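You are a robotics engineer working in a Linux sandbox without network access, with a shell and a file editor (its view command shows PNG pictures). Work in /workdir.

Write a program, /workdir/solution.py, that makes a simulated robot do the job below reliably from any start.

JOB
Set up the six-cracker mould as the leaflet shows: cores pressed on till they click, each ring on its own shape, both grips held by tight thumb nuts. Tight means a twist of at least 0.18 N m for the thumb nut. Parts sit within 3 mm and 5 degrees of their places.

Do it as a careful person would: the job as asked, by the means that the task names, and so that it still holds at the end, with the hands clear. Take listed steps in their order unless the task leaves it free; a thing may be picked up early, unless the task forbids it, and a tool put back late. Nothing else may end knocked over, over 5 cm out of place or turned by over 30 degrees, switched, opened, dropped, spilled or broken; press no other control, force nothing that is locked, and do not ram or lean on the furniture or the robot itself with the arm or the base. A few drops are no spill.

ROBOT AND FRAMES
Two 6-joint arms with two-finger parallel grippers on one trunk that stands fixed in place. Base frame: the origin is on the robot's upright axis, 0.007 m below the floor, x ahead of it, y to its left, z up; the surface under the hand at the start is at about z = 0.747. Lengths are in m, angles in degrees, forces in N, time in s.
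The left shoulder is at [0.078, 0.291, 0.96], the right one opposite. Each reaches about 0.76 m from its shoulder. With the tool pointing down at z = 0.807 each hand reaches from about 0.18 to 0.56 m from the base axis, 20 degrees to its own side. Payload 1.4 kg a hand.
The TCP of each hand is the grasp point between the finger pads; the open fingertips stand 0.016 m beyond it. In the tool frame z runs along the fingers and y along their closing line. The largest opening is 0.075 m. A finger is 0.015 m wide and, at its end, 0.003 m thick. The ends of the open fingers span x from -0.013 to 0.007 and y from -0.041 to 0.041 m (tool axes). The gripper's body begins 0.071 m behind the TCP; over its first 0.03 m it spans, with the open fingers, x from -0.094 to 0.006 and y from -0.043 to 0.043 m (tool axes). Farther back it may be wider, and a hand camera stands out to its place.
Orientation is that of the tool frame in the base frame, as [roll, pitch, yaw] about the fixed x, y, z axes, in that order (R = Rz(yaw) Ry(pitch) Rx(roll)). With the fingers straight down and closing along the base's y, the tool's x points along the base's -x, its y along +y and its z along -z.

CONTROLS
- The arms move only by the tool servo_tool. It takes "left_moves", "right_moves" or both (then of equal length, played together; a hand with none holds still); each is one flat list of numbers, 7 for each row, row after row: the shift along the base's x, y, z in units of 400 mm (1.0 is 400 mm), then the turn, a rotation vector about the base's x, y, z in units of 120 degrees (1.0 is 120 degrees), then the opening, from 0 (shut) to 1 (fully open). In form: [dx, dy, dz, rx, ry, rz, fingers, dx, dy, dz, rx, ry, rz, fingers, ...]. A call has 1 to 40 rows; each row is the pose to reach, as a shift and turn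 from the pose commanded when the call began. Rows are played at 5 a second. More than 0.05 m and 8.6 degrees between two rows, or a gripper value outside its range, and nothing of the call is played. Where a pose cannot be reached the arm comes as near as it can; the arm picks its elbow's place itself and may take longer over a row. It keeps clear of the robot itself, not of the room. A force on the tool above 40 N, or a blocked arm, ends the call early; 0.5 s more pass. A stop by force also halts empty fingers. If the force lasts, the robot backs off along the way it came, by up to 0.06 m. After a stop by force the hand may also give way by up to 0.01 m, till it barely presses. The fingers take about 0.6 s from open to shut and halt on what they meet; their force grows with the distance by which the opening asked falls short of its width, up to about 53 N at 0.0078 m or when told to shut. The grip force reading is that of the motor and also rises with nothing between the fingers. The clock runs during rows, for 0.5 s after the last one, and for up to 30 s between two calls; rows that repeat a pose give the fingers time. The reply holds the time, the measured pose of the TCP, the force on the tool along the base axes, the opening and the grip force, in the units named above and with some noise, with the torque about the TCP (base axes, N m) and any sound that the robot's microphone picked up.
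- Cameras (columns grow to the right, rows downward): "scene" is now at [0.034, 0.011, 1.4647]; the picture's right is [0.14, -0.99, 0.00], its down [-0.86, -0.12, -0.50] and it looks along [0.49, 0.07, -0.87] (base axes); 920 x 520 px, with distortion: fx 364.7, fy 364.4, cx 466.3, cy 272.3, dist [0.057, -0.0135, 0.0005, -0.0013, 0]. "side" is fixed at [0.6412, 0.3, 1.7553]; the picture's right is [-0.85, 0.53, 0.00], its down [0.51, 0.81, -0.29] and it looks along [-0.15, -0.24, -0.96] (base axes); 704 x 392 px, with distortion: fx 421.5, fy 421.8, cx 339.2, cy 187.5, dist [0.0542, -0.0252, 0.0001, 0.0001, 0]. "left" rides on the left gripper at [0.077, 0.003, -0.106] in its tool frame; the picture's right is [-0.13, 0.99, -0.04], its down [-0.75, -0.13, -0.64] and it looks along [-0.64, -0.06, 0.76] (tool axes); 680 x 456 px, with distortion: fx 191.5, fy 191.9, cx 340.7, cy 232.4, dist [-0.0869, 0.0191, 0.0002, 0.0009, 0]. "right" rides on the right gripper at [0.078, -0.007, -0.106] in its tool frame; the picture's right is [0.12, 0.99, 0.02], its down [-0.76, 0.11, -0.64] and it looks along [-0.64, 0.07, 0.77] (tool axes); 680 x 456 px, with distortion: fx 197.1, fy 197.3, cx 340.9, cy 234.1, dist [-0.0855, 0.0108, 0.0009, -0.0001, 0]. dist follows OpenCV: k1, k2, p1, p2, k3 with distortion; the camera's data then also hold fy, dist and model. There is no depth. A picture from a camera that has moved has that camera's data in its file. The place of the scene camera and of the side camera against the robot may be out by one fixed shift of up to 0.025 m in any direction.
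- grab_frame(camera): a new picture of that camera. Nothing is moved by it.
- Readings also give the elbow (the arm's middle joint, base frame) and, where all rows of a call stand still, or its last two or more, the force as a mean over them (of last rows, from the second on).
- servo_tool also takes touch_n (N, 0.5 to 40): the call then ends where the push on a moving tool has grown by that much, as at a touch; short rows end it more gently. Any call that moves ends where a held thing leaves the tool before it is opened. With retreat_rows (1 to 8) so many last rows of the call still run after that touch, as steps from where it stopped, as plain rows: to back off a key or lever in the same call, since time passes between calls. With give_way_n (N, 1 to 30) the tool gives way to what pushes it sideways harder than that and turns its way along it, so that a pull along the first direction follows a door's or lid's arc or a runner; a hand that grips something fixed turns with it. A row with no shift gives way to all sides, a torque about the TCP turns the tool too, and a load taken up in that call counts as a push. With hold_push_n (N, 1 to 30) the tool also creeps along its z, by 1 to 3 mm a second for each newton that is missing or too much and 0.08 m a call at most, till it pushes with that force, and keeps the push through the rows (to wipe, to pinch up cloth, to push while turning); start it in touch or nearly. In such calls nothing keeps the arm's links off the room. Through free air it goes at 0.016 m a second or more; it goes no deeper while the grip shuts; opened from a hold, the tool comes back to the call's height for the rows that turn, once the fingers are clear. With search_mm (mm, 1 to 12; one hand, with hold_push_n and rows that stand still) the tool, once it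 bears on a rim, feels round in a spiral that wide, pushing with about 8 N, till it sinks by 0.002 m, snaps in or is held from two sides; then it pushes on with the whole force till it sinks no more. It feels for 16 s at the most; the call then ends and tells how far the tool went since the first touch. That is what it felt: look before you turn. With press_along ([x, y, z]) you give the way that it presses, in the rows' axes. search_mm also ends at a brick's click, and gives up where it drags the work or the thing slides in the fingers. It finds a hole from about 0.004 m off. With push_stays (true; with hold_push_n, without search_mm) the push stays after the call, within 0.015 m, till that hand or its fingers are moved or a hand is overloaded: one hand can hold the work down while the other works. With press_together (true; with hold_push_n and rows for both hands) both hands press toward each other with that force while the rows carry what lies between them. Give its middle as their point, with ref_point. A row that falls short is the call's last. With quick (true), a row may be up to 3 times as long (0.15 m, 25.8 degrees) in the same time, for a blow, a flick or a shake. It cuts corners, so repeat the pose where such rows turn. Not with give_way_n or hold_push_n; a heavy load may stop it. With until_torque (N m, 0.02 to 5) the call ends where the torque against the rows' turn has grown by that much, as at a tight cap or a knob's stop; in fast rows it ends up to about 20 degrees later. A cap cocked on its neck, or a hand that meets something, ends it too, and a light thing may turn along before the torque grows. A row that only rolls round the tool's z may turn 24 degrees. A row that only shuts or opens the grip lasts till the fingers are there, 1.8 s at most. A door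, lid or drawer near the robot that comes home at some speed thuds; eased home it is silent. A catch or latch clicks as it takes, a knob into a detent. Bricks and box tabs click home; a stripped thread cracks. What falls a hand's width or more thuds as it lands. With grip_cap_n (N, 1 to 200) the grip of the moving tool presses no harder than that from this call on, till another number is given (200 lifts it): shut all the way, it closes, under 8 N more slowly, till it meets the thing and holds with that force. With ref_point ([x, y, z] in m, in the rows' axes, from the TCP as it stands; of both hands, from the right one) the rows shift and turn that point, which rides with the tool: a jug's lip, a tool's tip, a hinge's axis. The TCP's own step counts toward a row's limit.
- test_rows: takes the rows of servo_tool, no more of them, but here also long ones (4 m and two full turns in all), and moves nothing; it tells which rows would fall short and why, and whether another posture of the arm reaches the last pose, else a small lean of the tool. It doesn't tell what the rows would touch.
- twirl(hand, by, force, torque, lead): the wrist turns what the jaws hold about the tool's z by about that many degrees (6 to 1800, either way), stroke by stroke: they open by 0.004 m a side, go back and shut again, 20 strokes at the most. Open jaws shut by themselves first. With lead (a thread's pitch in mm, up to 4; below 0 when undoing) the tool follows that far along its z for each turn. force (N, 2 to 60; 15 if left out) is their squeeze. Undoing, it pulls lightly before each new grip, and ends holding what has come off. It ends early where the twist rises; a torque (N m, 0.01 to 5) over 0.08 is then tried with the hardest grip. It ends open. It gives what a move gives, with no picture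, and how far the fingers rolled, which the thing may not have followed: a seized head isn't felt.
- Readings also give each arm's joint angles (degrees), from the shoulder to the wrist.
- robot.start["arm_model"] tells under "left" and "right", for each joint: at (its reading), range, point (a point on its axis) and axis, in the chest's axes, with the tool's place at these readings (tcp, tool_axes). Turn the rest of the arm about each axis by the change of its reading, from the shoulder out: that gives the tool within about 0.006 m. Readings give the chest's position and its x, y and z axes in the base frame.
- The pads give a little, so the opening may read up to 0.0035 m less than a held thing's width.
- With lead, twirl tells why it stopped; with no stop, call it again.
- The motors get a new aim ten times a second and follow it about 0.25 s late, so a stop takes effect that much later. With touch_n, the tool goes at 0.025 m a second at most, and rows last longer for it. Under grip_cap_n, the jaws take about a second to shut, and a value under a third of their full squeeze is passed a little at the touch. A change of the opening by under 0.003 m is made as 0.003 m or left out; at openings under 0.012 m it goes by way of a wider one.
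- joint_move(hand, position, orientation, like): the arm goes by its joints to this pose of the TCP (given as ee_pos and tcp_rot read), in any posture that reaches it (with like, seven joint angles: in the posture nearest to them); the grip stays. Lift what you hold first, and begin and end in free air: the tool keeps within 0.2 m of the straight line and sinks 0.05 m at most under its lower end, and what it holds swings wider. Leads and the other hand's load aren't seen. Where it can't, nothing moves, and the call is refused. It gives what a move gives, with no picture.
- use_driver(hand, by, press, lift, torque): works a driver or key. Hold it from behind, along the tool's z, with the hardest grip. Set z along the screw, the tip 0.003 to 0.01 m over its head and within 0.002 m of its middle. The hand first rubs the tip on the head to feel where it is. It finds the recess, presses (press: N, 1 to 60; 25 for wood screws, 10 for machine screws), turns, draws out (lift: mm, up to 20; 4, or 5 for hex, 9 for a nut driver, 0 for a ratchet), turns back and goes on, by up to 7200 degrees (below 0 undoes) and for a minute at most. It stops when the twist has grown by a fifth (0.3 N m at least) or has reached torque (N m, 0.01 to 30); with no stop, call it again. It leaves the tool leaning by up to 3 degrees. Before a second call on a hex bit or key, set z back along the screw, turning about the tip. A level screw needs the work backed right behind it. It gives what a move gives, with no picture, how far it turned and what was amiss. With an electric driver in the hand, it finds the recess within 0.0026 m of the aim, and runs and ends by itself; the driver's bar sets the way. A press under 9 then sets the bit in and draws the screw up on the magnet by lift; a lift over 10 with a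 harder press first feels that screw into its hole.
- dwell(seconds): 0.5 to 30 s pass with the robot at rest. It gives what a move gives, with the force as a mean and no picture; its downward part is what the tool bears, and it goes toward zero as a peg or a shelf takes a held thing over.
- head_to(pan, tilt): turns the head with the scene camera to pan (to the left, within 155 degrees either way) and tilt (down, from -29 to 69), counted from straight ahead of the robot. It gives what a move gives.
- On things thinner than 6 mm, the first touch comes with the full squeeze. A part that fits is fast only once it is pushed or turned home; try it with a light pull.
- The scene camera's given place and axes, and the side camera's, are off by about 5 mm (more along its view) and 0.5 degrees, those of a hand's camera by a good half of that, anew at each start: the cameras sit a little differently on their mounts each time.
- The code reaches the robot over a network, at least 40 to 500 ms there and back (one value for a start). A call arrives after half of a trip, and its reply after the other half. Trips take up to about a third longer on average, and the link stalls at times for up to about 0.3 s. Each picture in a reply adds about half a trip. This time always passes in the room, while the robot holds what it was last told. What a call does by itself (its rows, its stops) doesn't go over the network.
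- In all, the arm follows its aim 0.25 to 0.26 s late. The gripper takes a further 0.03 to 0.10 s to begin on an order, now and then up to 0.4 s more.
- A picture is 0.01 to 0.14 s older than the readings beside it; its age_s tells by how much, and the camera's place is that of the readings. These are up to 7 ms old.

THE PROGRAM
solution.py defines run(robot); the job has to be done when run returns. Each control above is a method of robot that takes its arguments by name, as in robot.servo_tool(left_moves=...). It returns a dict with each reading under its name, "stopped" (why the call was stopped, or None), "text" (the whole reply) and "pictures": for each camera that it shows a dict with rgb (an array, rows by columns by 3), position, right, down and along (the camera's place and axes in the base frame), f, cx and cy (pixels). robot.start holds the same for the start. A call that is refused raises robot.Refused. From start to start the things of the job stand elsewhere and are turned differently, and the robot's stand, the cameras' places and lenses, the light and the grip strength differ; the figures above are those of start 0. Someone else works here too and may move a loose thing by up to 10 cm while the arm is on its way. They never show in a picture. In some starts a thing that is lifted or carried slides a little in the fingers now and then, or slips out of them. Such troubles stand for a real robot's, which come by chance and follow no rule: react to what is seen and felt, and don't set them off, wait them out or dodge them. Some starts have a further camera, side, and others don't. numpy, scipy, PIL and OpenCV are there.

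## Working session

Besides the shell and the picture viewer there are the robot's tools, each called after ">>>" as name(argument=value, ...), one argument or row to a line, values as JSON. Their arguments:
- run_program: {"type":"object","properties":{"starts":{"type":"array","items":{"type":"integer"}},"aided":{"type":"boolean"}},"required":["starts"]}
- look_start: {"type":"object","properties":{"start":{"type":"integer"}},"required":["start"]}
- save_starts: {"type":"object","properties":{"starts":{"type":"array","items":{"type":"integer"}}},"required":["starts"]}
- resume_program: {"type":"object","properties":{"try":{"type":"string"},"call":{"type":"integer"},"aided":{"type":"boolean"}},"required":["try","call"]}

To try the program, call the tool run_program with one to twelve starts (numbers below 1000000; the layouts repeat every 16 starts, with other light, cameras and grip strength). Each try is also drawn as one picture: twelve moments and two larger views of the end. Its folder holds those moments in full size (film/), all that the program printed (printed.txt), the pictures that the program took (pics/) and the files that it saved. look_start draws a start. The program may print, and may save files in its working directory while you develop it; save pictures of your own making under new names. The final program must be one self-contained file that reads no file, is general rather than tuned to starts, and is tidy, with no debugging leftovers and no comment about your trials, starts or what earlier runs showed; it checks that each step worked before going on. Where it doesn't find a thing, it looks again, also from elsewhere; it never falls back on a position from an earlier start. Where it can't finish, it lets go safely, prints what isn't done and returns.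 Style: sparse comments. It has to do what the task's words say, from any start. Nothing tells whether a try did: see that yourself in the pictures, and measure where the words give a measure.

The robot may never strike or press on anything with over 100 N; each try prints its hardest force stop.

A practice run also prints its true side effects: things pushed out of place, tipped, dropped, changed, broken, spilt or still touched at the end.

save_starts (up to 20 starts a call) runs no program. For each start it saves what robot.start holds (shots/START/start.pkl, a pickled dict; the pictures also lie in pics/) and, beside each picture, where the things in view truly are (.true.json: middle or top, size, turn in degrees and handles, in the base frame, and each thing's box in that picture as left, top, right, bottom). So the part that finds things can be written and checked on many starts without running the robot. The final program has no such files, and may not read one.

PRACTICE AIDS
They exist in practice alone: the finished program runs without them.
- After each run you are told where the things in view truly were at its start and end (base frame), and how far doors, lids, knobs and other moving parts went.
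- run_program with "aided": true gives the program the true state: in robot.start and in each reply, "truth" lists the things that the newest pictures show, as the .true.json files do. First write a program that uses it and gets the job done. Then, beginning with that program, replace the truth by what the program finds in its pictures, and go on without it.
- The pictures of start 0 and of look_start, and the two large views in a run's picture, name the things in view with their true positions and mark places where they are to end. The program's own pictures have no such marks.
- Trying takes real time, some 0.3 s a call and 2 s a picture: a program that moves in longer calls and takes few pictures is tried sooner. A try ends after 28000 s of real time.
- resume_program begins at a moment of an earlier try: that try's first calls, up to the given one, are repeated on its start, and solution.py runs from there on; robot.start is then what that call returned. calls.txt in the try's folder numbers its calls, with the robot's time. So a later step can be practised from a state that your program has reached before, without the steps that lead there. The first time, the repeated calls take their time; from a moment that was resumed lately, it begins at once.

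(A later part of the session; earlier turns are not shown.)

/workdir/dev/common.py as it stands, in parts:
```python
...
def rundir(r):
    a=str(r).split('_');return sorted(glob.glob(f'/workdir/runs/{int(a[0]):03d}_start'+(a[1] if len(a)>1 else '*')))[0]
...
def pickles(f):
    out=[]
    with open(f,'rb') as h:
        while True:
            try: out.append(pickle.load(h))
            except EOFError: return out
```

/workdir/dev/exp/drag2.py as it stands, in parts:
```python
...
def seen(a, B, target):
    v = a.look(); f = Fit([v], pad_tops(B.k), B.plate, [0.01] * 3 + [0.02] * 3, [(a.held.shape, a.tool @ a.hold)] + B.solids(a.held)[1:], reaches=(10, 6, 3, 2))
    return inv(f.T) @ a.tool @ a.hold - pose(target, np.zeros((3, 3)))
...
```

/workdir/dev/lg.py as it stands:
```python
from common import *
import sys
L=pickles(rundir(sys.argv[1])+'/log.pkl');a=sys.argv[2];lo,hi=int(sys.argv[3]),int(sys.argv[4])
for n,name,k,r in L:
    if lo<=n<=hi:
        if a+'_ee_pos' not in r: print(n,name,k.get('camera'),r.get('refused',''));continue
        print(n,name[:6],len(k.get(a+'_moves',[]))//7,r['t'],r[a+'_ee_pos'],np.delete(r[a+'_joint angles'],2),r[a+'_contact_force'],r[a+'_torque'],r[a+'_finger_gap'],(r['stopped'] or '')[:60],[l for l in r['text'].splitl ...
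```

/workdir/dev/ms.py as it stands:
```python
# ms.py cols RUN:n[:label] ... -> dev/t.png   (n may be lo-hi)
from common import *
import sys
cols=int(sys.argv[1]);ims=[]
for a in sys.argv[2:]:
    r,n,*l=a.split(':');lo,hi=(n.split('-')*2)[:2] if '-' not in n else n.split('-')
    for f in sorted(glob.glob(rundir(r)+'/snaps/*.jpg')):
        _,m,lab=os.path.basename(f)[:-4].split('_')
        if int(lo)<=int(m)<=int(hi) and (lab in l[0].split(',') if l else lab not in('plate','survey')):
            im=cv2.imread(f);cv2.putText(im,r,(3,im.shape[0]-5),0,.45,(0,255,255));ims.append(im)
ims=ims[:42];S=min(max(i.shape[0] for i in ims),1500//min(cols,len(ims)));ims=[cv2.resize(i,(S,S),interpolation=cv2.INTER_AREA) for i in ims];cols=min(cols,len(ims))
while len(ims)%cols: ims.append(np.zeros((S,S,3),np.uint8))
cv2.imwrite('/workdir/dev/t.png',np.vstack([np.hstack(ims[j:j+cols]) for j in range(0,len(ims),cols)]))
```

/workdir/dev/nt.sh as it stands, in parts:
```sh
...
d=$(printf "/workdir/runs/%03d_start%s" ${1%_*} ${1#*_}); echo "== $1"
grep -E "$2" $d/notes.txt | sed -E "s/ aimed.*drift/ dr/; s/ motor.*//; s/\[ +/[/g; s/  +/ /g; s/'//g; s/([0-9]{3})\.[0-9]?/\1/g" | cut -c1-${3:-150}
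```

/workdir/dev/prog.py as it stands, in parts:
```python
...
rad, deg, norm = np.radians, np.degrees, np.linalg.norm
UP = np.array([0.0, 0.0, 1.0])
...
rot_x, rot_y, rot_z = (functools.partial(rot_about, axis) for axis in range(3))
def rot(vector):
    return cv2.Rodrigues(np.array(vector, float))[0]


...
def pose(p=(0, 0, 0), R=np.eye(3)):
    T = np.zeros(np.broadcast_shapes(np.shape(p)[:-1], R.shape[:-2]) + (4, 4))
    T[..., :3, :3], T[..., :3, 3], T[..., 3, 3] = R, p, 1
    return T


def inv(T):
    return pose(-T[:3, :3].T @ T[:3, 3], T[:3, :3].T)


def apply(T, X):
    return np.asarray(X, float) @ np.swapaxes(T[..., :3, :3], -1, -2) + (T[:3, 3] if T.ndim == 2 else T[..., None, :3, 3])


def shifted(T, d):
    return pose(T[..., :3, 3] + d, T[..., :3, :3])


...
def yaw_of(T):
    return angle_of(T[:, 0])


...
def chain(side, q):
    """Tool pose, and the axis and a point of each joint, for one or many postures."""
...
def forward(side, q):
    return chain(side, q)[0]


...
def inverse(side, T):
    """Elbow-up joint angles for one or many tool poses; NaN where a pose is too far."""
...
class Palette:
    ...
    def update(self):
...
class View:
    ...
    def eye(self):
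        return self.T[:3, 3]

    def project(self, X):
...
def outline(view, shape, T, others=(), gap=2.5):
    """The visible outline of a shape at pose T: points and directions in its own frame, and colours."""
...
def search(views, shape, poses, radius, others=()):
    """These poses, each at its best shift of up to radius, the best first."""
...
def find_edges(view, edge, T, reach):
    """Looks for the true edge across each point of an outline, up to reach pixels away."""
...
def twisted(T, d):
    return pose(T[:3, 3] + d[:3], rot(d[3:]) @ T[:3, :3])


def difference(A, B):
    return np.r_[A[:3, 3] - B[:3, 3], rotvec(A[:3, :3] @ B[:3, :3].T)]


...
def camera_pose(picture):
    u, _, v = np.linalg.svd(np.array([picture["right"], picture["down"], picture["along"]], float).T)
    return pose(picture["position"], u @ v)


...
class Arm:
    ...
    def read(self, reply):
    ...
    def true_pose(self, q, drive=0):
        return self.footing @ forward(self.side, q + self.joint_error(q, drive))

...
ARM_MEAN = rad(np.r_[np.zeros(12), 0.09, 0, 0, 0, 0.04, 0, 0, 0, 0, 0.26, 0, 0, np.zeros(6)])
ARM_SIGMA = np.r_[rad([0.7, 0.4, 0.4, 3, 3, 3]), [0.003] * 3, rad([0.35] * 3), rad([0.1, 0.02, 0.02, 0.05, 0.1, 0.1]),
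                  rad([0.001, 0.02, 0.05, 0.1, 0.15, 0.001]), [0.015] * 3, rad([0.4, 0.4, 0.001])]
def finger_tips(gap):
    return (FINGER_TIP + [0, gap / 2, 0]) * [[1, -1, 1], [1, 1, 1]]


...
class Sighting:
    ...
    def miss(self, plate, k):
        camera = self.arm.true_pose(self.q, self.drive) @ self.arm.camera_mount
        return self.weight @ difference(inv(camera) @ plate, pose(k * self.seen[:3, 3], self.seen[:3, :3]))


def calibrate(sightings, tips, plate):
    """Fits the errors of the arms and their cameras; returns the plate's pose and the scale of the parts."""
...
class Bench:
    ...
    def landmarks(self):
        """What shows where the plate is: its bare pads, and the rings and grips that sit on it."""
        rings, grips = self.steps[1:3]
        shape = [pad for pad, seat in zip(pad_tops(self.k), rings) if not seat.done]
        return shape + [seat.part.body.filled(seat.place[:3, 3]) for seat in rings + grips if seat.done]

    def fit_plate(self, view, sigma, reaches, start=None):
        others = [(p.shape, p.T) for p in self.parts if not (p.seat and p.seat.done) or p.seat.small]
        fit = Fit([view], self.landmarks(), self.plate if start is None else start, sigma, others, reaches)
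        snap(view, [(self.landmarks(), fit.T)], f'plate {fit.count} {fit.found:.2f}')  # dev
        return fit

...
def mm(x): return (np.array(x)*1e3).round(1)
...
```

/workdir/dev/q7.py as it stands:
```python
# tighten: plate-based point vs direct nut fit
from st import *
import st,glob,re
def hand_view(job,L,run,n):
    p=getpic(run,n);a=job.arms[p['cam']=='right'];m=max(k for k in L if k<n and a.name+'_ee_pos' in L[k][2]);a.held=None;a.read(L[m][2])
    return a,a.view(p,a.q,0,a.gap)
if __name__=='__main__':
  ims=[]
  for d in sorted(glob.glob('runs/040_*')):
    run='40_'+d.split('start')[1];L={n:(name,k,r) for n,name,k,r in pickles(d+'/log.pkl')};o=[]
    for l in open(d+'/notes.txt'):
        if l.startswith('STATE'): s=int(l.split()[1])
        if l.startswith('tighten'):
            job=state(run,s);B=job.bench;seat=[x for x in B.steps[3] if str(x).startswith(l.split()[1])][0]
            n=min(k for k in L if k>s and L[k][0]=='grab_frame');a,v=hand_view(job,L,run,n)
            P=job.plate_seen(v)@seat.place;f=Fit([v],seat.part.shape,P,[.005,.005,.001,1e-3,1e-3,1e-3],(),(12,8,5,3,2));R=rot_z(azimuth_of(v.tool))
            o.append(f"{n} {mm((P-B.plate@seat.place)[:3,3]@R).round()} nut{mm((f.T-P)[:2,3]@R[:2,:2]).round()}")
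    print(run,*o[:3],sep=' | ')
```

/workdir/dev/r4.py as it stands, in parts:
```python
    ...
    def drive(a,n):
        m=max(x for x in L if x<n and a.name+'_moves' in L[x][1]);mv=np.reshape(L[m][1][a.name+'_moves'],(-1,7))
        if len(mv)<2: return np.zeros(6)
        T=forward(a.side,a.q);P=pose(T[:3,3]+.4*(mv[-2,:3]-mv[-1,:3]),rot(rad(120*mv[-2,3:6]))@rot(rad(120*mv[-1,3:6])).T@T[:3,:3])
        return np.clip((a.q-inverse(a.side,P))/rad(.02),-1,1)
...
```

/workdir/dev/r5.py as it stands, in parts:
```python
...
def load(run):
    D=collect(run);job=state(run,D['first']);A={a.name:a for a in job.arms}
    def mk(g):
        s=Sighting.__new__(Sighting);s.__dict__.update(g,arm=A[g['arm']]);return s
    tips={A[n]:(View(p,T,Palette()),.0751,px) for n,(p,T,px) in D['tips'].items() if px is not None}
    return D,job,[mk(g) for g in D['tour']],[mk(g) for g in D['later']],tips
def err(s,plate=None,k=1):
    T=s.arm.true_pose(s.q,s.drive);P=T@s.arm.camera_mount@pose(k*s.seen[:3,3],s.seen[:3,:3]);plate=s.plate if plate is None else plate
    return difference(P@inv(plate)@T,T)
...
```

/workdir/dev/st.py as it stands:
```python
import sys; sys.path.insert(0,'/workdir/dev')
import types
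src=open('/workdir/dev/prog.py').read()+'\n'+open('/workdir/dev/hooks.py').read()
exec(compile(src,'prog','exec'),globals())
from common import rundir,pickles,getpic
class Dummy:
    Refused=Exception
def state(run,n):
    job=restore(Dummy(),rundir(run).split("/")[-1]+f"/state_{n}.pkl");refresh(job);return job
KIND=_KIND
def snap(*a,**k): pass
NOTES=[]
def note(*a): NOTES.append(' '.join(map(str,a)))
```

```bash
cd /workdir && cat > dev/r7.py <<'E'
from q7 import *
for run in ('40_103','40_110','40_96'):
  L={n:(name,k,r) for n,name,k,r in pickles(rundir(run)+'/log.pkl')}
  for nm,side in (('left',-1),('right',1)):
    E=[]
    for n,(name,k,r) in L.items():
        if nm+'_ee_pos' not in r: continue
        q=rad(np.delete(np.array(r[nm+'_joint angles'],float),2)-[0,0,0,0,90,0]);T=pose(r[nm+'_ee_pos'],Rotation.from_euler('xyz',r[nm+'_tcp_rot'],degrees=True).as_matrix())
        E.append(difference(T,forward(side,q)))
    E=mm(E);print(run,nm,E[0],E.mean(0).round(1),E.std(0).round(1))
  print(L[0][2]['chest position'],L[318][2].get('chest position'),L[318][2].get('chest axes'))
E
python3 dev/r7.py | sed -E "s/\[ +/[/g; s/  +/ /g"
```

```text
40_103 left [-0. -0.2 -0.1 1. 0.7 1.8] [0. 0.1 -0. 0.1 0.1 -0.2] [0.2 0.2 0.2 0.6 0.7 0.9]
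40_103 right [0. -0.1 -0.3 -0.8 0.8 0. ] [0. -0. -0. -0. 0. -0.3] [0.2 0.3 0.3 0.7 1. 1. ]
[-0.0001, 0.0, 0.9601] [-0.0001, 0.0, 0.9601] [[1.0, 0.0, 0.0], [0.0, 1.0, 0.0], [0.0, 0.0, 1.0]]
40_110 left [0.1 0. -0.1 0.5 0.3 0. ] [-0. -0.1 -0.1 -0.3 0.2 -0.2] [0.2 0.2 0.3 0.7 1. 0.9]
40_110 right [-0.1 0.2 -0.2 1.1 1.1 1.8] [-0. 0.1 0. -0.1 0. 0. ] [0.2 0.3 0.3 0.5 0.9 0.6]
[-0.0001, 0.0, 0.96] [-0.0001, 0.0, 0.96] [[1.0, 0.0, 0.0], [0.0, 1.0, 0.0], [0.0, 0.0, 1.0]]
40_96 left [0. -0.2 -0.1 0.4 -0.7 0. ] [-0. 0. 0. -0.1 -0.2 -0.2] [0.2 0.2 0.3 0.6 1. 0.9]
40_96 right [-0.4 0. -0. -0.6 1.2 -0. ] [0. 0. -0. 0.1 -0.1 0.2] [0.2 0.2 0.3 0.7 0.8 0.8]
[-0.0002, 0.0003, 0.9601] [-0.0002, 0.0003, 0.9601] [[1.0, 0.0, 0.0], [0.0, 1.0, 0.0], [0.0, 0.0, 1.0]]
```

```bash
cd /workdir && cat > dev/r8.py <<'E'
from r5 import *
run,nm=sys.argv[1:3]
D,job,tour,later,tips=load(run);a=[x for x in job.arms if x.name==nm][0]
P0,k=calibrate(tour,tips,D['plate']);e0=a.errors.copy()
S=[(s,None) for s in tour if s.arm is a]+[(s,s.plate) for s in later if s.arm is a]
def res(x,extra=None,v=0):
    a.errors=x[:30];R=[]
    for s,P in S:
        T=a.true_pose(s.q,s.drive)
        if extra:
            kind,j,f=extra;_,ax,pts=chain(a.side,s.q)
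            if kind=='j': T=pose(pts[j],rot(ax[j]*v*f(s)))@pose(-pts[j])@T
            else:
                q=s.q.copy();q[j:]=0;F=forward(a.side,q)[:3,:3]
                T=(pose(pts[j],rot(F[:,f]*v))@pose(-pts[j]) if kind=='t' else pose(F[:,f]*v))@T
        kk=1 if P is not None else k;P=twisted(P0 if P is None else P,np.r_[x[30:33],0,0,x[33]])
        R.append(s.weight@difference(inv(T@a.camera_mount)@P,pose(kk*s.seen[:3,3],s.seen[:3,:3])))
    lens,gap,px=tips[a];R.append((lens.project(apply(lens.T@inv(a.camera_mount),finger_tips(gap)))-px).ravel()/.5)
    R+=[(x[:30]-ARM_MEAN)/ARM_SIGMA,x[30:]/.01]
    return np.concatenate(R)
x=np.r_[e0,np.zeros(4)];print('chi0',(res(x)**2).sum(),len(S)*6)
for _ in range(3):
    r=res(x);J=np.stack([res(x+1e-6*d)-r for d in np.eye(34)],1)/1e-6;x=x-np.linalg.lstsq(J,r,rcond=None)[0]
r=res(x);print('chi',(r**2).sum(),deg(x[:6]).round(1),mm(x[24:27]),deg(x[12:18]).round(2))
C={}
for j in range(6):
    for i in range(6):
        C[f'J{j+1}~q{i+1}']=('j',j,lambda s,i=i:s.q[i]);C[f'J{j+1}~q{i+1}^2']=('j',j,lambda s,i=i:(s.q[i]-rad([30,30,90,30,0,0][i]))**2)
    for f in range(3): C[f'tilt{j+1}{"xyz"[f]}']=('t',j,f);C[f'link{j+1}{"xyz"[f]}']=('l',j,f)
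cols={n:(res(x,c,1e-6)-r)/1e-6 for n,c in C.items()}
for _ in range(3):
    G=[]
    for n,c in cols.items():
        A=np.c_[J,c];s=np.linalg.lstsq(A,r,rcond=None)[0];G.append((((r-A@s)**2).sum(),n,-s[-1]))
    G.sort();print([(round(g),n,round(float(v),4)) for g,n,v in G[:5]]);J=np.c_[J,cols.pop(G[0][1])]
E
(python3 dev/r8.py 40_103 right > /tmp/a0 & python3 dev/r8.py 37_87 right >/tmp/a1; wait); cat /tmp/a0 /tmp/a1;(python3 dev/r8.py 40_101 right > /tmp/a0 & python3 dev/r8.py 40_106 right >/tmp/a1; wait); cat /tmp/a0 /tmp/a1
```

```text
chi0 1962.655791069949 216
chi 963.3747653515638 [-0.1  0.7 -1.7  6.8  0.4 -1.5] [12.3  0.3 -5.8] [ 0.1   0.06 -0.01 -0.02  0.02  0.02]
[(820, 'J1~q2^2', -0.0254), (823, 'J1~q3^2', -0.0116), (837, 'J3~q2^2', 0.0294), (841, 'J4~q2^2', 0.0391), (843, 'J3~q3^2', 0.0119)]
[(686, 'J4~q2^2', 0.0408), (688, 'J3~q2^2', 0.0301), (698, 'J3~q3^2', 0.012), (701, 'J4~q3^2', 0.0176), (761, 'J2~q2^2', 0.0178)]
[(644, 'J5~q6', -0.0098), (652, 'J1~q6^2', -0.0036), (654, 'tilt4z', -0.0072), (655, 'J1~q4^2', -0.0101), (659, 'J1~q6', 0.0031)]
chi0 2146.578146642848 252
chi 1216.560981605047 [-0.2  0.7 -1.8  7.   0.3 -1.3] [11.1  0.9 -6.6] [ 0.08  0.06  0.   -0.03  0.03 -0.  ]
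[(1012, 'J1~q2^2', -0.024), (1016, 'J1~q3', 0.0069), (1021, 'J4~q3^2', 0.019), (1025, 'J3~q3^2', 0.0129), (1030, 'J4~q2^2', 0.0402)]
[(819, 'J4~q3^2', 0.0189), (819, 'J3~q3^2', 0.013), (822, 'J3~q2^2', 0.0312), (823, 'J4~q2^2', 0.0405), (918, 'link2x', -0.0069)]
[(739, 'link2x', -0.0063), (750, 'link5x', 0.0048), (750, 'link6x', 0.0048), (758, 'J6~q2^2', 0.0234), (759, 'link4z', -0.0036)]
chi0 1486.8170948103643 246
chi 695.1625602950161 [ 0.3 -0.4  0.9 -4.5  0.2 -0.7] [-6.3  2.   1.7] [ 0.12  0.01 -0.01 -0.03  0.1   0.04]
[(614, 'J2~q3^2', 0.0072), (624, 'J2~q2^2', 0.0145), (643, 'J2~q3', -0.0076), (645, 'J2~q2', 0.0141), (655, 'link4x', 0.01)]
[(581, 'J3~q3^2', -0.0135), (586, 'J4~q3^2', -0.0079), (587, 'J1~q1', -0.0063), (590, 'link4x', 0.0078), (592, 'J1~q3^2', 0.0032)]
[(544, 'J1~q1', -0.0075), (549, 'J3~q2', 0.0108), (550, 'J1~q3^2', 0.0038), (554, 'link2x', -0.004), (557, 'tilt3z', -0.005)]
chi0 998.6510255779907 366
chi 434.1339031699329 [ 0.3 -0.1  0.2  3.3  1.4 -0.9] [ 6.9 -3.2 -3.4] [0.15 0.06 0.01 0.01 0.1  0.04]
[(417, 'J6~q4^2', -0.0119), (418, 'J1~q1^2', -0.0062), (421, 'link6z', 0.0024), (421, 'link4z', 0.0013), (425, 'tilt6z', 0.0853)]
[(403, 'J1~q1^2', -0.0058), (404, 'link6z', 0.0023), (405, 'link4z', 0.0013), (409, 'link3z', 0.0011), (409, 'J1~q2', -0.002)]
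[(393, 'link6z', 0.002), (396, 'J6~q4', -0.0028), (396, 'J1~q2', -0.0019), (397, 'J3~q3^2', 0.0024), (397, 'tilt3x', 0.0015)]
```

```bash
cd /workdir && cat > dev/r9.py <<'E'
from r5 import *
run,nm=sys.argv[1:3]
D,job,tour,later,tips=load(run);a=[x for x in job.arms if x.name==nm][0]
P0,k=calibrate(tour,tips,D['plate'])
L=pickles(rundir(run)+'/log.pkl');tp=[t for t in L[0][3]['truth'] if 'plate' in t['name']];print(tp[0]['centre'],tp[0].get('turn'),P0[:3,3],deg(yaw_of(P0)),deg(a.first_q).round())
for s in sorted([s for s in tour+later if s.arm is a],key=lambda s:s.q[2]):
    P,kk=(P0,k) if s in tour else (s.plate,1)
    T=P@inv(pose(kk*s.seen[:3,3],s.seen[:3,:3]))@inv(a.camera_mount);F=forward(a.side,s.q);d=difference(T,F)
    print(s.n,deg(s.q).round().astype(int),int(s.drive[0]),mm(d[:3]).round().astype(int),'model',mm(difference(a.true_pose(s.q,s.drive),F)[:3]).round().astype(int),deg(d[3:]@rot_z(a.side*s.q[0])).round(1))
E
python3 dev/r9.py 37_87 right | sed -E "s/\[ +/[/g; s/  +/ /g"
```

```text
Traceback (most recent call last):
  File "/workdir/dev/r9.py", line 5, in <module>
    L=pickles(rundir(run)+'/log.pkl');tp=[t for t in L[0][3]['truth'] if 'plate' in t['name']];print(tp[0]['centre'],tp[0].get('turn'),P0[:3,3],deg(yaw_of(P0)),deg(a.first_q).round())
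                                                                                                     ~~^^^
IndexError: list index out of range
```

```bash
cd /workdir && sed -i "s/tp=\[t for t in.*print(tp\[0\]\['centre'\],tp\[0\].get('turn'),/print([(t['name'],t['centre']) for t in L[0][3]['truth'] if 'mould' in t['name'] and 'core' not in t['name']],/" dev/r9.py && python3 dev/r9.py 37_87 right | sed -E "s/\[ +/[/g; s/  +/ /g"
```

```text
[] [0.6272 0.0475 0.7677] 6.320816895114977 [34. 21. 82. 76. 0. 34.]
362 [36 67 38 53 -14 -29] -1 [-3 -20 -14] model [2 -14 -11] [-1.4 5.5 0.3]
355 [36 65 39 53 -10 -26] 1 [-1 -21 -11] model [2 -13 -10] [-1.3 5.6 0.2]
55 [28 56 48 61 -2 -32] -1 [-4 -15 -7] model [-1 -12 -7] [-1. 5.6 1.1]
320 [26 62 49 33 -1 5] -1 [-5 -14 -18] model [0 -12 -16] [-1.4 6. 0.5]
309 [27 62 50 32 2 7] 1 [-3 -16 -16] model [0 -11 -15] [-1.4 6.1 0.3]
49 [29 52 53 54 0 23] -1 [-3 -14 -10] model [-1 -12 -9] [-1.1 5.9 0.9]
500 [22 56 58 42 5 17] 1 [-5 -11 -10] model [-3 -10 -10] [-1. 6.3 1. ]
667 [20 53 58 42 -4 0] -1 [-5 -9 -13] model [-3 -10 -11] [-1.3 6. 1. ]
660 [21 56 59 40 -1 2] 1 [-4 -12 -11] model [-3 -9 -10] [-1.2 6. 0.8]
510 [21 55 60 39 1 14] -1 [-5 -8 -12] model [-3 -10 -11] [-1.2 6.2 1.2]
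37 [8 44 64 54 -24 -32] -1 [-4 -4 -8] model [-4 -4 -8] [-1.2 4.7 1.2]
376 [31 51 65 40 8 25] 1 [0 -10 -10] model [0 -12 -10] [-1.2 6. 1.1]
383 [29 51 67 38 3 23] -1 [-2 -8 -12] model [-1 -12 -10] [-1.3 5.9 1.4]
47 [51 42 67 50 22 27] 1 [7 -15 -7] model [6 -16 -7] [-0.8 6.7 1.4]
174 [30 51 68 35 -3 -4] 1 [1 -11 -10] model [0 -11 -10] [-1.3 5.5 1.2]
188 [28 49 69 36 -7 -7] -1 [-1 -8 -12] model [0 -11 -11] [-1.4 5.5 1.5]
35 [31 40 77 18 0 0] 0 [4 -10 -18] model [4 -11 -18] [-1.7 5.8 0.8]
39 [19 36 78 53 -8 -29] 1 [-2 -6 -7] model [-2 -7 -5] [-0.9 5.3 1.7]
683 [20 46 79 21 -9 -12] 1 [0 -7 -14] model [-1 -8 -14] [-1.5 5.5 0.9]
674 [20 38 79 23 -5 0] 1 [1 -6 -15] model [0 -8 -16] [-1.6 5.7 1. ]
680 [22 40 83 21 -1 6] -1 [-1 -5 -15] model [-1 -10 -14] [-1.5 6. 1.2]
33 [31 28 85 33 0 0] 1 [2 -10 -13] model [2 -10 -13] [-1.5 5.7 1.1]
677 [23 44 86 15 3 9] 1 [0 -8 -13] model [0 -9 -14] [-1.5 5.9 1. ]
45 [43 30 87 49 7 29] 1 [4 -14 -4] model [3 -13 -5] [-0.6 6.1 1.6]
53 [33 34 90 59 -4 66] 1 [2 -8 0] model [0 -9 -1] [-0.2 5.4 1.6]
87 [22 42 92 -3 6 12] 1 [3 -6 -19] model [2 -8 -20] [-1.5 5.9 0.8]
491 [33 31 97 28 -18 -43] 1 [4 -12 -8] model [3 -9 -10] [-1.7 5.1 1.1]
497 [33 36 98 28 -17 -43] -1 [1 -11 -8] model [2 -10 -8] [-1.5 5.2 1.6]
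494 [35 40 100 20 -14 -40] 1 [4 -13 -8] model [3 -10 -9] [-1.4 5. 1.4]
165 [50 28 101 22 -5 -4] 1 [8 -16 -11] model [8 -12 -11] [-1.6 5.6 1.1]
171 [51 33 101 21 -3 2] -1 [6 -15 -11] model [8 -14 -10] [-1.5 5.9 1.5]
168 [52 37 104 13 0 5] 1 [8 -17 -11] model [8 -13 -10] [-1.4 5.8 1.2]
193 [39 22 115 17 -23 -45] 1 [6 -12 -11] model [5 -9 -11] [-1.6 4.7 0.9]
43 [31 -2 118 31 0 0] 1 [2 -10 -12] model [1 -8 -11] [-1.3 5.8 1.4]
352 [4 20 122 15 -3 0] -1 [-5 2 -9] model [-5 -2 -8] [-1.3 5.3 1.3]
346 [4 16 122 13 -5 -1] 1 [-3 1 -10] model [-4 -1 -10] [-1.4 5.2 1.1]
133 [45 17 123 17 25 58] 1 [4 -12 -10] model [3 -12 -10] [-0.8 6.5 0.9]
131 [33 14 128 9 -20 -36] 1 [4 -11 -11] model [4 -7 -12] [-1.6 4.8 1. ]
105 [41 12 130 14 23 53] 1 [1 -11 -10] model [2 -11 -10] [-0.8 6.4 0.9]
103 [28 11 131 10 -22 -41] 1 [3 -10 -10] model [2 -6 -11] [-1.5 4.7 1.1]
644 [17 8 133 11 -3 1] 1 [-2 -5 -10] model [-2 -5 -10] [-1.5 5.5 1. ]
656 [18 12 134 9 -2 5] -1 [-3 -4 -10] model [-3 -6 -9] [-1.2 5.5 1.5]
```

```bash
cd /workdir; grep -E "^tighten|stroke|twists|TROUBLE" runs/040_start97/notes.txt | sed -E "s/\[ +/[/g; s/  +/ /g; s/stroke //; s/twist //; s/stopped in //; s/0\.0[0-9]{5,}//" | cut -c1-70 | sed -n '1,62p' | paste - - | cut -c1-140
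```

```text
TROUBLE 131 a core is not where it was seen ['draw_board', '<genexpr>'	TROUBLE 698 the left nut does not go on ['advance', '<genexpr>', 'del
tighten right nut right 35.0 [91. -49.]	 762 140.0 [-0.6 0.3 -1.7] 0.12 
 767 280.0 [0.9 -1. -1.6] 0.04 	 772 420.0 [0.8 -0.5 -0.5] 0.06 
 777 560.0 [0.3 -1.1 -1.7] 0.1 	 782 700.0 [0.1 -1. -1. ] 0.1 
 787 840.0 [0.3 -1.6 -1.8] 0.1 	 792 980.0 [0.1 -1.5 -0.8] 0.07 
 797 1120.0 [0. -1.3 -2.3] 0.05 	 802 1259.0 [-0.4 -1.3 -1.7] 0.03 
 807 1400.0 [-0.2 -1.6 -2.3] 0.11 	 812 1540.0 [-0.5 -1.9 -1.6] 0.09 
 817 1680.0 [-0.7 -1.5 -3. ] 0.08 	 822 1820.0 [-0.4 -1.4 -2. ] 0.1 
 827 1960.0 [-2.9 1.2 -2.2] 0.24 	 twists [0. 0.085 0.105 0.235 0.325 0.435]  []
tighten left nut left 15.0 [63. -91.]	 882 154.0 [-0.6 0. -2.2] 0.05 
 887 308.0 [-0.2 -1.2 -3.1] 0.11 	 893 327.0 [-0.5 -1.6 -0.1] -0.08 row 5 (
 twists [0. 0. 0.05 0.01 0.01 0. 0.01] 0.08 []	 910 481.0 [-1.1 -2. -3.9] 0.08 
 916 507.0 [0.2 -0.9 -0.9] -0.05 row 6 (	 twists [0. -0.02 0.01 0.04 0.02 0.01 0. ] 0.08 []
 933 661.0 [-0.8 -0.5 -1.8] 0.05 	 939 675.0 [-0.4 -1.1 -1. ] -0.06 row 4 (
 twists [0. 0.01 -0.02 0.01 0.06 0. -0.01 0.02] 0.08 []	 960 686.0 [-0.5 -0.9 -2.7] -0.03 row 4 (
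 twists [0. 0.05 -0.02 0.03 0.06 0.04 -0.01 0.04] 0.08 []	 983 840.0 [-1. 0.4 -0.9] 0.07 
 989 854.0 [-0.8 -1.1 -1. ] 0.01 row 4 (	 twists [0. 0. -0.05 -0.03 0.03 -0.01 0.02]  []
 1008 1009.0 [-1.6 0.1 -4.1] 0.09 	 1014 1028.0 [-1.3 -1. -3.2] -0.01 row 5 (
 twists [0. -0.02 -0.01 0. 0. -0.01 0.02] 0.08 []	 1031 1033.0 [-0.9 -0.3 -1.8] -0.03 row 4 (
 twists [0. -0.04 -0.02 -0.07 -0.04 -0.02 -0.02] 0.08 []	 1048 1058.0 [-1.5 -1.3 -2.1] -0.01 row 5 (
 twists [0. 0. 0.05 -0.04 0.01 0.03 0.03] 0.08 []	 1064 1068.0 [-0.7 -0.5 -1.9] -0.09 row 4 (
 twists [0. 0.02 0.02 0. 0.05 0.01 0.04] 0.08 []	 1081 1095.0 [-1.5 -0.9 -1.4] -0.05 row 6 (
 twists [0. -0.02 -0.02 -0.05 -0.04 -0.02 -0.03] 0.08 []	 1097 1249.0 [-2.4 -1.4 -4.2] 0.1 
 1103 1271.0 [-1.3 -0.6 -1.7] -0.03 row 5 (	 twists [0. -0.05 0.02 -0.03 -0.01 0.06 -0.01 0.03 0.01] 0.08 []
 1122 1303.0 [-1.2 -0.2 -2. ] -0.03 row 7 (	 twists [0. 0.04 0.06 0. -0.02 -0.01 0.01] 0.08 []
 1141 1457.0 [-2.4 0.1 -4.2] 0.09 	 1146 1611.0 [-2.2 -2.5 -3.5] 0.07 
 1152 1669.0 [-0.4 -0.3 -2.1] -0.09 row 11 	 twists [0. 0.12 0.22 0.35] 0.08 []
```

```bash
cd /workdir && grep -n -B9 -E "TROUBLE (577|632)" runs/040_start98/notes.txt | sed -E "s/ aimed.*drift/ dr/; s/ motor.*//; s/\[ +/[/g; s/  +/ /g" | cut -c1-140; python3 dev/ms.py 4 40_98:574-577:plate 40_98:626-632:plate
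```

```text
335-MOVE 563 grip [326.1 394.6 757.6] tilt 0 cost 0.4 ('left', 20, -51, 'left grip', [384.1, 552.9, 784.3], 38, 20)
336- align 1 [0. 0. 0.]
337- locate grip [0. -0. -0.1] tilt 0 merit 0.86
338- locate grip [-0.2 -0.1 -2.2] tilt 0 merit 0.84
339- landed [0.1 -0.8 1.8] opening 57.9
340- held [0.5 0. 1.1] [0. -0.7 -0.1] merit 0.83 gap -0.3
341- held [-0.1 0. 0.3] [0. 0.2 -0. ] merit 0.75 gap -0.3
342- plate seen [-0.2 -0.2 -0.9 4.7 -5.2 -0.5]
343- held [0. -0.1 0.1] [0. 0.3 -0. ] merit 0.71 gap -0.3
344:TROUBLE 577 the hand does not find the plate ['advance', '<genexpr>', 'deliver', 'put_in', 'insert', 'sight_seat', 'plate_seen']
--
366-MOVE 618 grip [302.1 611. 757.6] tilt 0 cost 0.4 ('left', 20, 44, 'left grip', [384.2, 553.0, 784.3], 38, 20)
367- align 1 [-1.5 0. 0. ]
368- locate grip [0.1 0. -0.1] tilt 0 merit 0.91
369- locate grip [0.3 -0. -0.6] tilt 0 merit 0.88
370- landed [0.3 1.2 0.7] opening 57.9
371- held [0.5 -0.1 0.3] [0. -0.3 -0.1] merit 0.71 gap -0.3
372- held [-0.1 0. 0.3] [0. 0.2 -0.1] merit 0.79 gap -0.3
373- plate seen [-0.5 -0. -0.1 7.2 -3.5 1.7]
374- held [0.1 -0. 0.3] [0. -0. -0.1] merit 0.68 gap -0.3
375:TROUBLE 632 the hand does not find the plate ['advance', '<genexpr>', 'deliver', 'put_in', 'insert', 'sight_seat', 'plate_seen']
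```

View /workdir/dev/t.png

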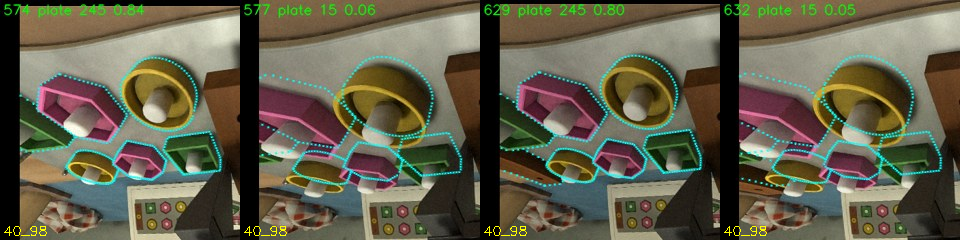

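```bash
cd /workdir && cat > dev/r10.py <<'E'
from q7 import *
run='40_98';d=rundir(run);L={n:(name,k,r) for n,name,k,r in pickles(d+'/log.pkl')}
job=state(run,563);B=job.bench;a,v=hand_view(job,L,run,577);print(v.dist,v.focal)
B.parts=[p for p in B.parts if p.seat]
for R in ((12,),(12,8),(12,8,5),(8,5,3,2),(5,3,2)):
    f=B.fit_plate(v,[0.004, 0.004, 0.004, 0.008, 0.008, 0.015],R);print(R,f.count,f.found,mm(difference(f.T,B.plate)),f.swell)
X,at,n=find_edges(v,outline(v,B.landmarks(),B.plate),B.plate,12);m=((v.project(apply(B.plate,X))-at)*n).sum(1);print(m.round().astype(int)[::2])
E
python3 dev/r10.py
```

```text
[-0.1125  0.0187 -0.0004  0.0011  0.    ] [225.1 225.6]
(12,) 5 0.01937984493750376 [ 2.3 -0.6  2.4  0.6 -0.5  3.1] -0.05512377515202379
(12, 8) 8 0.030888030850106586 [ 2.6 -0.6  3.1  0.8  0.3  0.9] -0.0755685621706147
(12, 8, 5) 11 0.04214559381773609 [ 2.  -0.7  3.7  0.5  0.9 -2.4] -0.026849828884692138
(8, 5, 3, 2) 14 0.054054053987895236 [ 1.  -0.4  2.4  2.  -0.2  4.9] 0.1781000177284121
(5, 3, 2) 9 0.03474903470636991 [ 1.1 -0.4  2.6  1.7  1.4  5.6] 0.12815910792707874
[ 10  12  12  -5  11   4   0  10 -13  -4   4   4   3 -12   0   1  12   6   0  10   4  -6   9  -1   0   6  -6]
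```

```bash
cd /workdir && grep -A4 -E "TROUBLE (577|632)" runs/040_start98/notes.txt | grep "^plate"; python3 dev/lg.py 40_98 left 573 578 | cut -c1-200; cat >> dev/r10.py <<'E'
s=search([v],B.landmarks(),[shifted(B.plate,h*UP) for h in(-.004,0,.004)],.015);print([round(x[0],2) for x in s],mm(difference(s[0][1],B.plate)))
f=B.fit_plate(v,[0.004, 0.004, 0.004, 0.008, 0.008, 0.015],(12,8,5,3,2),s[0][1]);print(f.count,f.found,mm(difference(f.T,B.plate)))
E
python3 dev/r10.py | tail -2
```

```text
plate [ 0.   0.   0.   0.  -0.  -0.4] 0.9
plate [ 0.  -0.  -0.   0.  -0.   0.1] 0.89
573 servo_ 5 1008.6 [0.3857, 0.5565, 0.8297] [-39.7  29.2 103.1  26.9  86.6   1.2] [-0.3, 0.9, 1.3] [-0.06, 0.06, -0.04] 0.0376  []
574 grab_frame left 
575 servo_ 5 1011.2 [0.386, 0.5568, 0.8155] [-39.5  30.8 104.3  24.1  87.    1.1] [0.2, 1.7, 0.9] [-0.03, 0.0, 0.0] 0.0376  []
576 servo_ 6 1013.3 [0.3855, 0.5573, 0.8078] [-39.7  31.5 105.2  22.1  87.    1.3] [0.5, 0.2, 3.8] [0.04, 0.09, 0.07] 0.0376  []
577 grab_frame left 
578 dwell 0 1015.3 [0.3858, 0.5575, 0.7885] [-39.7  34.  106.4  18.6  87.    1.3] [0.1, 0.6, 3.0] [0.09, -0.13, 0.02] 0.0376  []
[np.float64(0.14), np.float64(0.14), np.float64(0.12)] [12.  -4.5  0.   0.   0.   0. ]
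184 0.702290075424509 [ 0.4 -0.7 17.8  7.1 -9.1  1.6]
```

```bash
cd /workdir && cat > dev/r11.py <<'E'
from q7 import *
import pickle
E=[]
for d in sorted(glob.glob('runs/040_*')):
    run='40_'+d.split('start')[1];L={n:(name,k,r) for n,name,k,r in pickles(d+'/log.pkl')}
    S=sorted(int(f.split('_')[-1][:-4]) for f in glob.glob(d+'/state_*'));job=state(run,S[0]);last=L[0][2];o=[]
    for n,(name,k,r) in L.items():
        if 'left_ee_pos' in r: last=r
        if name=='grab_frame' and k['camera']!='scene':
            p=pickle.load(open(d+f'/kept/{n}.pkl','rb'));a=job.arms[k['camera']=='right'];a.read(last)
            e=norm((forward(a.side,a.q)@a.mount)[:3,3]-p['position'])*1e3;E.append(e)
            if e>.8: o.append(f'{n}:{e:.1f}')
    print(run,*o)
print(np.percentile(E,[50,90,97,99]))
E
python3 dev/r11.py
```

```text
40_100 14:1.1 35:1.1 41:1.0 45:0.9 47:0.9 49:1.2 51:1.0 53:0.9 55:0.9 90:1.0 147:1.0 160:1.1 180:0.9 196:1.0 218:0.9 221:0.9 223:0.9 230:0.8 240:0.8 256:0.9 281:0.9 285:0.9 291:0.9 293:1.4 302:0.9 349:1.0 351:0.8 366:1.4 392:0.8 410:1.1 413:1.0 419:0.9 423:1.7 473:0.9 476:1.3 545:7.0 548:1.0 557:1.4 641:1.3 643:1.2 650:1.1 662:1.3 665:0.9 676:1.1 753:1.8 780:1.0 803:0.9 815:1.0 833:1.2
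40_101 10:0.9 12:0.8 24:1.0 35:1.2 37:1.3 41:0.8 43:0.8 49:0.9 51:1.3 53:1.0 55:1.1 65:0.9 89:1.1 92:0.9 95:0.9 97:1.0 129:0.8 134:1.1 142:1.0 195:1.2 200:0.8 202:1.4 204:0.9 207:0.9 210:1.1 213:1.0 216:0.9 219:0.9 230:1.0 237:0.9 239:0.8 283:2.6 314:0.9 334:0.9 340:0.8 353:1.2 355:0.9 361:0.8 374:1.0 376:0.9 410:0.9 413:1.5 425:0.9 428:1.0 434:0.8 441:1.5 455:2.1 467:1.1 473:1.1 476:1.1 479:0.9 482:0.9 486:1.2 490:2.2 501:0.8 516:0.9 519:1.1 522:1.2 525:1.1 531:0.9 534:1.1 555:12.8 564:1.0 567:1.1 573:1.0 576:14.0 579:1.0 583:0.9 588:1.0 592:0.8 596:0.9 600:0.9 603:0.9 606:0.8 609:1.3 613:1.0 617:1.0 725:1.0 849:1.2 853:1.3
40_103 24:0.9 35:1.2 41:1.0 51:0.9 53:0.9 55:0.9 61:1.2 130:1.1 135:0.9 319:0.8 329:0.9 361:1.0 377:1.0 382:0.9 385:0.9 403:1.3 433:1.3 453:1.0 494:4.6 506:0.9 512:1.1 544:1.4 660:0.9 666:1.0 675:1.2 679:1.0
40_105 10:0.8 12:2.0 16:0.9 18:0.9 20:0.8 22:1.0 24:1.0 26:1.1 28:1.0 30:0.8 39:1.4 61:0.8 63:0.8 84:1.1 86:0.9 89:1.2 92:1.0 97:1.7 131:0.8 164:1.5 187:0.9 190:0.8 193:0.9 199:0.9 209:0.9 222:1.0 225:0.9 228:0.9 231:1.0 238:1.0 292:1.1 294:0.9 297:1.0 300:1.0 303:1.0 310:0.8 317:1.5 324:0.8 338:0.9 361:1.1 363:1.0 426:1.7 429:0.9 432:0.9 435:1.0 438:0.9 442:0.9 468:1.1 471:1.0 474:1.1 477:0.9 480:1.1 484:0.9 495:0.9 510:0.9 513:1.9 516:0.9 519:1.4 522:0.9 525:1.2 529:1.1 554:0.8 566:0.9 572:1.0 575:0.8 578:1.0 582:0.9 736:1.0 738:0.8 740:0.9 744:0.9 747:0.9 753:1.1 757:1.0 761:1.2 766:1.2 861:0.9
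40_106 17:1.0 50:1.2 89:0.9 117:0.9 122:0.9 322:0.9 983:1.3
40_109 15:0.8 85:1.0 145:2.1 303:1.5 309:1.3 332:1.7 375:1.2 386:1.4 392:0.9 436:1.0 478:1.9 526:1.2 553:2.4 607:1.0 624:1.0 720:0.9 751:0.9
40_110 16:1.2 18:1.1 41:1.4 49:1.3 108:1.5 185:1.0 191:0.9 304:0.9 344:1.0 358:1.0 380:1.2 391:0.8
40_111 30:1.0 51:0.9 86:1.0 110:1.2 123:1.6 262:1.4 291:1.1 309:1.1 354:0.8 374:1.3 426:1.5 455:0.9 541:1.0 556:1.0 575:0.8 611:1.0 617:1.1 648:16.1 672:8.8 679:0.9 702:0.9 815:0.9 818:0.8 822:1.7 831:1.5
40_96 14:1.6 61:0.9 76:0.9 192:0.9 209:1.0 281:0.9 332:1.1 492:1.0 501:1.1 545:2.9 569:3.6 604:1.0 741:1.0 745:1.7
40_97 10:0.8 14:0.9 16:1.4 61:1.7 68:1.4 73:0.8 180:1.1 209:1.2 219:0.9 277:1.0 280:0.8 348:1.0 398:1.1 436:1.8 439:1.0 460:1.6 467:0.9 544:0.8 567:1.2 572:0.8 588:9.2 591:0.9 641:0.9 665:0.9 866:0.8 1168:1.3
40_98 10:0.8 50:1.1 118:1.2 515:1.1 520:1.1 547:1.3 577:19.1 596:0.8 608:5.1 611:0.9 632:18.5 805:0.9
40_99 24:1.1 134:0.9 296:0.8 477:0.9 498:1.1 552:2.9 564:0.9
[0.4051 0.9119 1.2027 1.7253]
```

```bash
cd /workdir && cat > dev/r12.py <<'E'
from r5 import *
for run in sys.argv[1:]:
  D,job,tour,later,tips=load(run)
  for mode in (0,1):
    if mode:
        for s in tour+later:
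            p=pickle.load(open(rundir(run)+f'/kept/{s.n}.pkl','rb'));s.q=inverse(s.arm.side,camera_pose(p)@inv(s.arm.mount))
    P,k=calibrate(tour,tips,D['plate']);o=[]
    for a in job.hands:
        e=mm([err(s) for s in later if s.arm is a]);o+=[a.name[0],round(np.mean([s.miss(P,k)**2 for s in tour if s.arm is a]),2),e.std(0).round(1)]
    print(run,mode,*o)
print(p['right'],p['position'])
E
(python3 dev/r12.py 40_103 40_101 40_110 >/tmp/a0 & python3 dev/r12.py 37_87 40_111 40_106 > /tmp/a1; wait); cat /tmp/a0 /tmp/a1
```

```text
40_103 0 l 0.3 [1.3 1.2 0.8 4.3 3.4 3.6] r 2.24 [1.8 3.1 1.5 4.5 5.7 5.8]
40_103 1 l 0.23 [1.2 1.2 0.8 4.4 3.4 3.4] r 2.11 [1.8 3.3 1.2 5.1 5.5 5.7]
40_101 0 l 0.4 [0.9 1.3 1.  3.9 4.2 2.3] r 0.57 [1.4 2.  2.1 5.1 5.3 3.6]
40_101 1 l 0.22 [0.8 1.1 0.9 3.9 3.9 2.4] r 0.34 [1.4 1.9 2.1 4.3 5.1 3.4]
40_110 0 l 0.31 [0.9 0.7 0.7 2.4 1.9 1.7] r 1.49 [2.7 1.4 0.7 1.6 1.4 3.8]
40_110 1 l 0.22 [0.9 0.7 0.6 2.1 1.7 1.3] r 1.41 [2.5 1.3 0.9 1.8 2.1 3.2]
[0.388  0.9207 0.0432] [0.2402 0.112  0.9399]
37_87 0 l 0.35 [0.9 1.3 0.6 5.2 4.4 2.7] r 2.13 [1.7 3.1 1.  4.4 4.  5.9]
37_87 1 l 0.24 [0.9 1.2 0.7 5.3 4.5 2. ] r 1.97 [1.6 2.9 1.  4.3 4.2 5.9]
40_111 0 l 0.21 [1.1 0.8 0.9 2.1 3.  3.2] r 1.25 [1.  1.3 1.3 5.  2.9 3.1]
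40_111 1 l 0.14 [1.  0.7 0.8 1.9 2.7 3. ] r 1.31 [1.  1.1 1.1 4.4 2.7 2.8]
40_106 0 l 0.31 [1.4 1.3 1.2 2.6 3.1 2.2] r 0.39 [0.9 1.  0.8 2.9 3.4 3.1]
40_106 1 l 0.21 [1.4 1.3 1.1 2.4 3.2 2.3] r 0.34 [0.8 1.  0.7 3.3 3.4 2.9]
[0.0267 0.9967 0.0773] [ 0.4129 -0.2119  0.8958]
```

```bash
cd /workdir && python3 - <<'E'
s=open('dev/r5.py').read()
s=s.replace("s.__dict__.update(g,arm=A[g['arm']]);return s","s.__dict__.update(g,arm=A[g['arm']]);p=pickle.load(open(rundir(run)+f'/kept/{s.n}.pkl','rb'));s.q=inverse(s.arm.side,camera_pose(p)@inv(s.arm.mount));return s")
open('dev/r5.py','w').write(s)
E
(python3 dev/r8.py 40_110 right > /tmp/a0 & python3 dev/r8.py 40_111 right >/tmp/a1; wait); cat /tmp/a0 /tmp/a1 | cut -c1-140; python3 dev/r9.py 40_110 right | sed -E "s/\[ +/[/g; s/  +/ /g"
```

```text
chi0 404.8686791376714 144
chi 323.58697378313354 [-1.1  0.1  1.3 -7.1 -1.3  1.9] [-15.8   7.7   4.9] [ 0.1  -0.02 -0.01 -0.    0.13  0.06]
[(230, 'J1~q3^2', -0.015), (236, 'J1~q3', 0.008), (237, 'J1~q2^2', -0.023), (239, 'J1~q2', -0.0112), (256, 'tilt3x', 0.0101)]
[(199, 'link3z', 0.004), (200, 'link2y', 0.0056), (200, 'link3y', 0.0056), (200, 'link4y', 0.0056), (200, 'link5y', 0.0056)]
[(178, 'link2y', 0.0048), (178, 'link3y', 0.0048), (178, 'link4y', 0.0048), (178, 'link5y', 0.0048), (178, 'J1~q2', -0.0065)]
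chi0 745.2214867063424 306
chi 343.34521869724347 [-0.5  0.6 -0.4  4.1 -1.1 -4.1] [ 9.7  1.9 -4. ] [ 0.19  0.05  0.01 -0.01  0.12  0.05]
[(321, 'J3~q3^2', 0.0051), (321, 'J4~q3^2', 0.0074), (328, 'J3~q2^2', 0.0095), (329, 'J2~q3', -0.0038), (330, 'J6~q1', -0.0058)]
[(307, 'tilt4y', 0.1381), (308, 'J1~q3^2', 0.0033), (309, 'J6~q1', -0.0055), (311, 'J5~q3^2', -0.0051), (311, 'J1~q4', 0.0019)]
[(294, 'J1~q4', 0.0022), (295, 'J1~q3^2', 0.0032), (299, 'J1~q2^2', 0.0052), (299, 'J1~q3', -0.0012), (300, 'J5~q3^2', -0.0045)]
[] [0.6589 0.0975 0.7649] 6.716762512904246 [-28. 5. 104. 70. 1. -28.]
55 [31 56 47 62 -2 -33] -1 [2 14 -1] model [-1 15 0] [1.1 -4.7 -1.7]
51 [34 54 52 74 0 1] 1 [1 15 -7] model [-1 17 -6] [0.7 -5.1 -2.2]
49 [32 53 52 55 0 23] -1 [1 15 1] model [-1 15 2] [1.1 -4.8 -1.6]
156 [24 62 54 26 9 9] 1 [2 8 6] model [-3 10 8] [1.4 -5.1 -1.1]
108 [12 57 62 47 -52 -72] 1 [2 3 3] model [-3 5 4] [0.7 -3.7 -1.2]
120 [13 60 63 46 -51 -71] 0 [0 4 2] model [-3 5 4] [0.7 -3.8 -1. ]
37 [10 44 64 53 -24 -32] -1 [2 8 4] model [0 7 5] [1.1 -4.5 -1.2]
98 [49 60 64 54 34 -107] 0 [-8 10 -2] model [-9 11 -3] [0.5 -5.7 -2.1]
47 [53 42 67 50 22 27] 1 [-9 22 -1] model [-7 21 -1] [1.1 -5.1 -1.4]
83 [37 47 76 42 23 46] 1 [-4 16 1] model [-3 16 1] [0.8 -5.6 -1.7]
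35 [34 40 76 19 0 0] 0 [-8 13 10] model [-6 13 10] [1.2 -4.8 -0.6]
85 [29 48 77 40 -20 -44] -1 [-6 12 4] model [-2 12 2] [0.6 -4.3 -1.5]
39 [21 36 79 52 -8 -30] 1 [-2 12 2] model [0 12 2] [0.9 -5. -1.6]
33 [34 28 85 33 0 0] 1 [-5 15 8] model [-4 16 8] [1.3 -4.9 -0.9]
45 [45 30 87 50 7 29] 1 [-6 20 1] model [-5 20 0] [1.1 -5. -1.6]
41 [12 31 87 58 -3 -42] -1 [-1 10 -2] model [1 9 0] [1. -5.5 -1.7]
53 [35 34 90 59 -4 66] 1 [-2 18 -1] model [-1 16 -2] [0.2 -4.8 -2.2]
87 [22 41 98 7 -39 -40] -1 [-8 9 10] model [-6 7 9] [0.8 -4.1 -0.6]
96 [21 43 100 7 -39 -41] -1 [-8 9 9] model [-6 7 9] [0.7 -4.1 -0.7]
299 [36 33 100 33 -23 -52] 1 [-5 14 3] model [-4 14 3] [0.5 -4.4 -1.8]
301 [45 32 103 28 21 39] 1 [-6 19 2] model [-6 18 2] [0.9 -5.4 -1.5]
43 [34 -2 117 31 0 0] 1 [-5 17 10] model [-5 17 9] [1.5 -5. -0.8]
209 [39 21 119 26 24 48] 1 [-4 18 2] model [-4 17 3] [0.9 -5.8 -1.6]
207 [28 20 120 23 -20 -44] 1 [-4 12 5] model [-4 12 5] [0.8 -4.6 -1.5]
```

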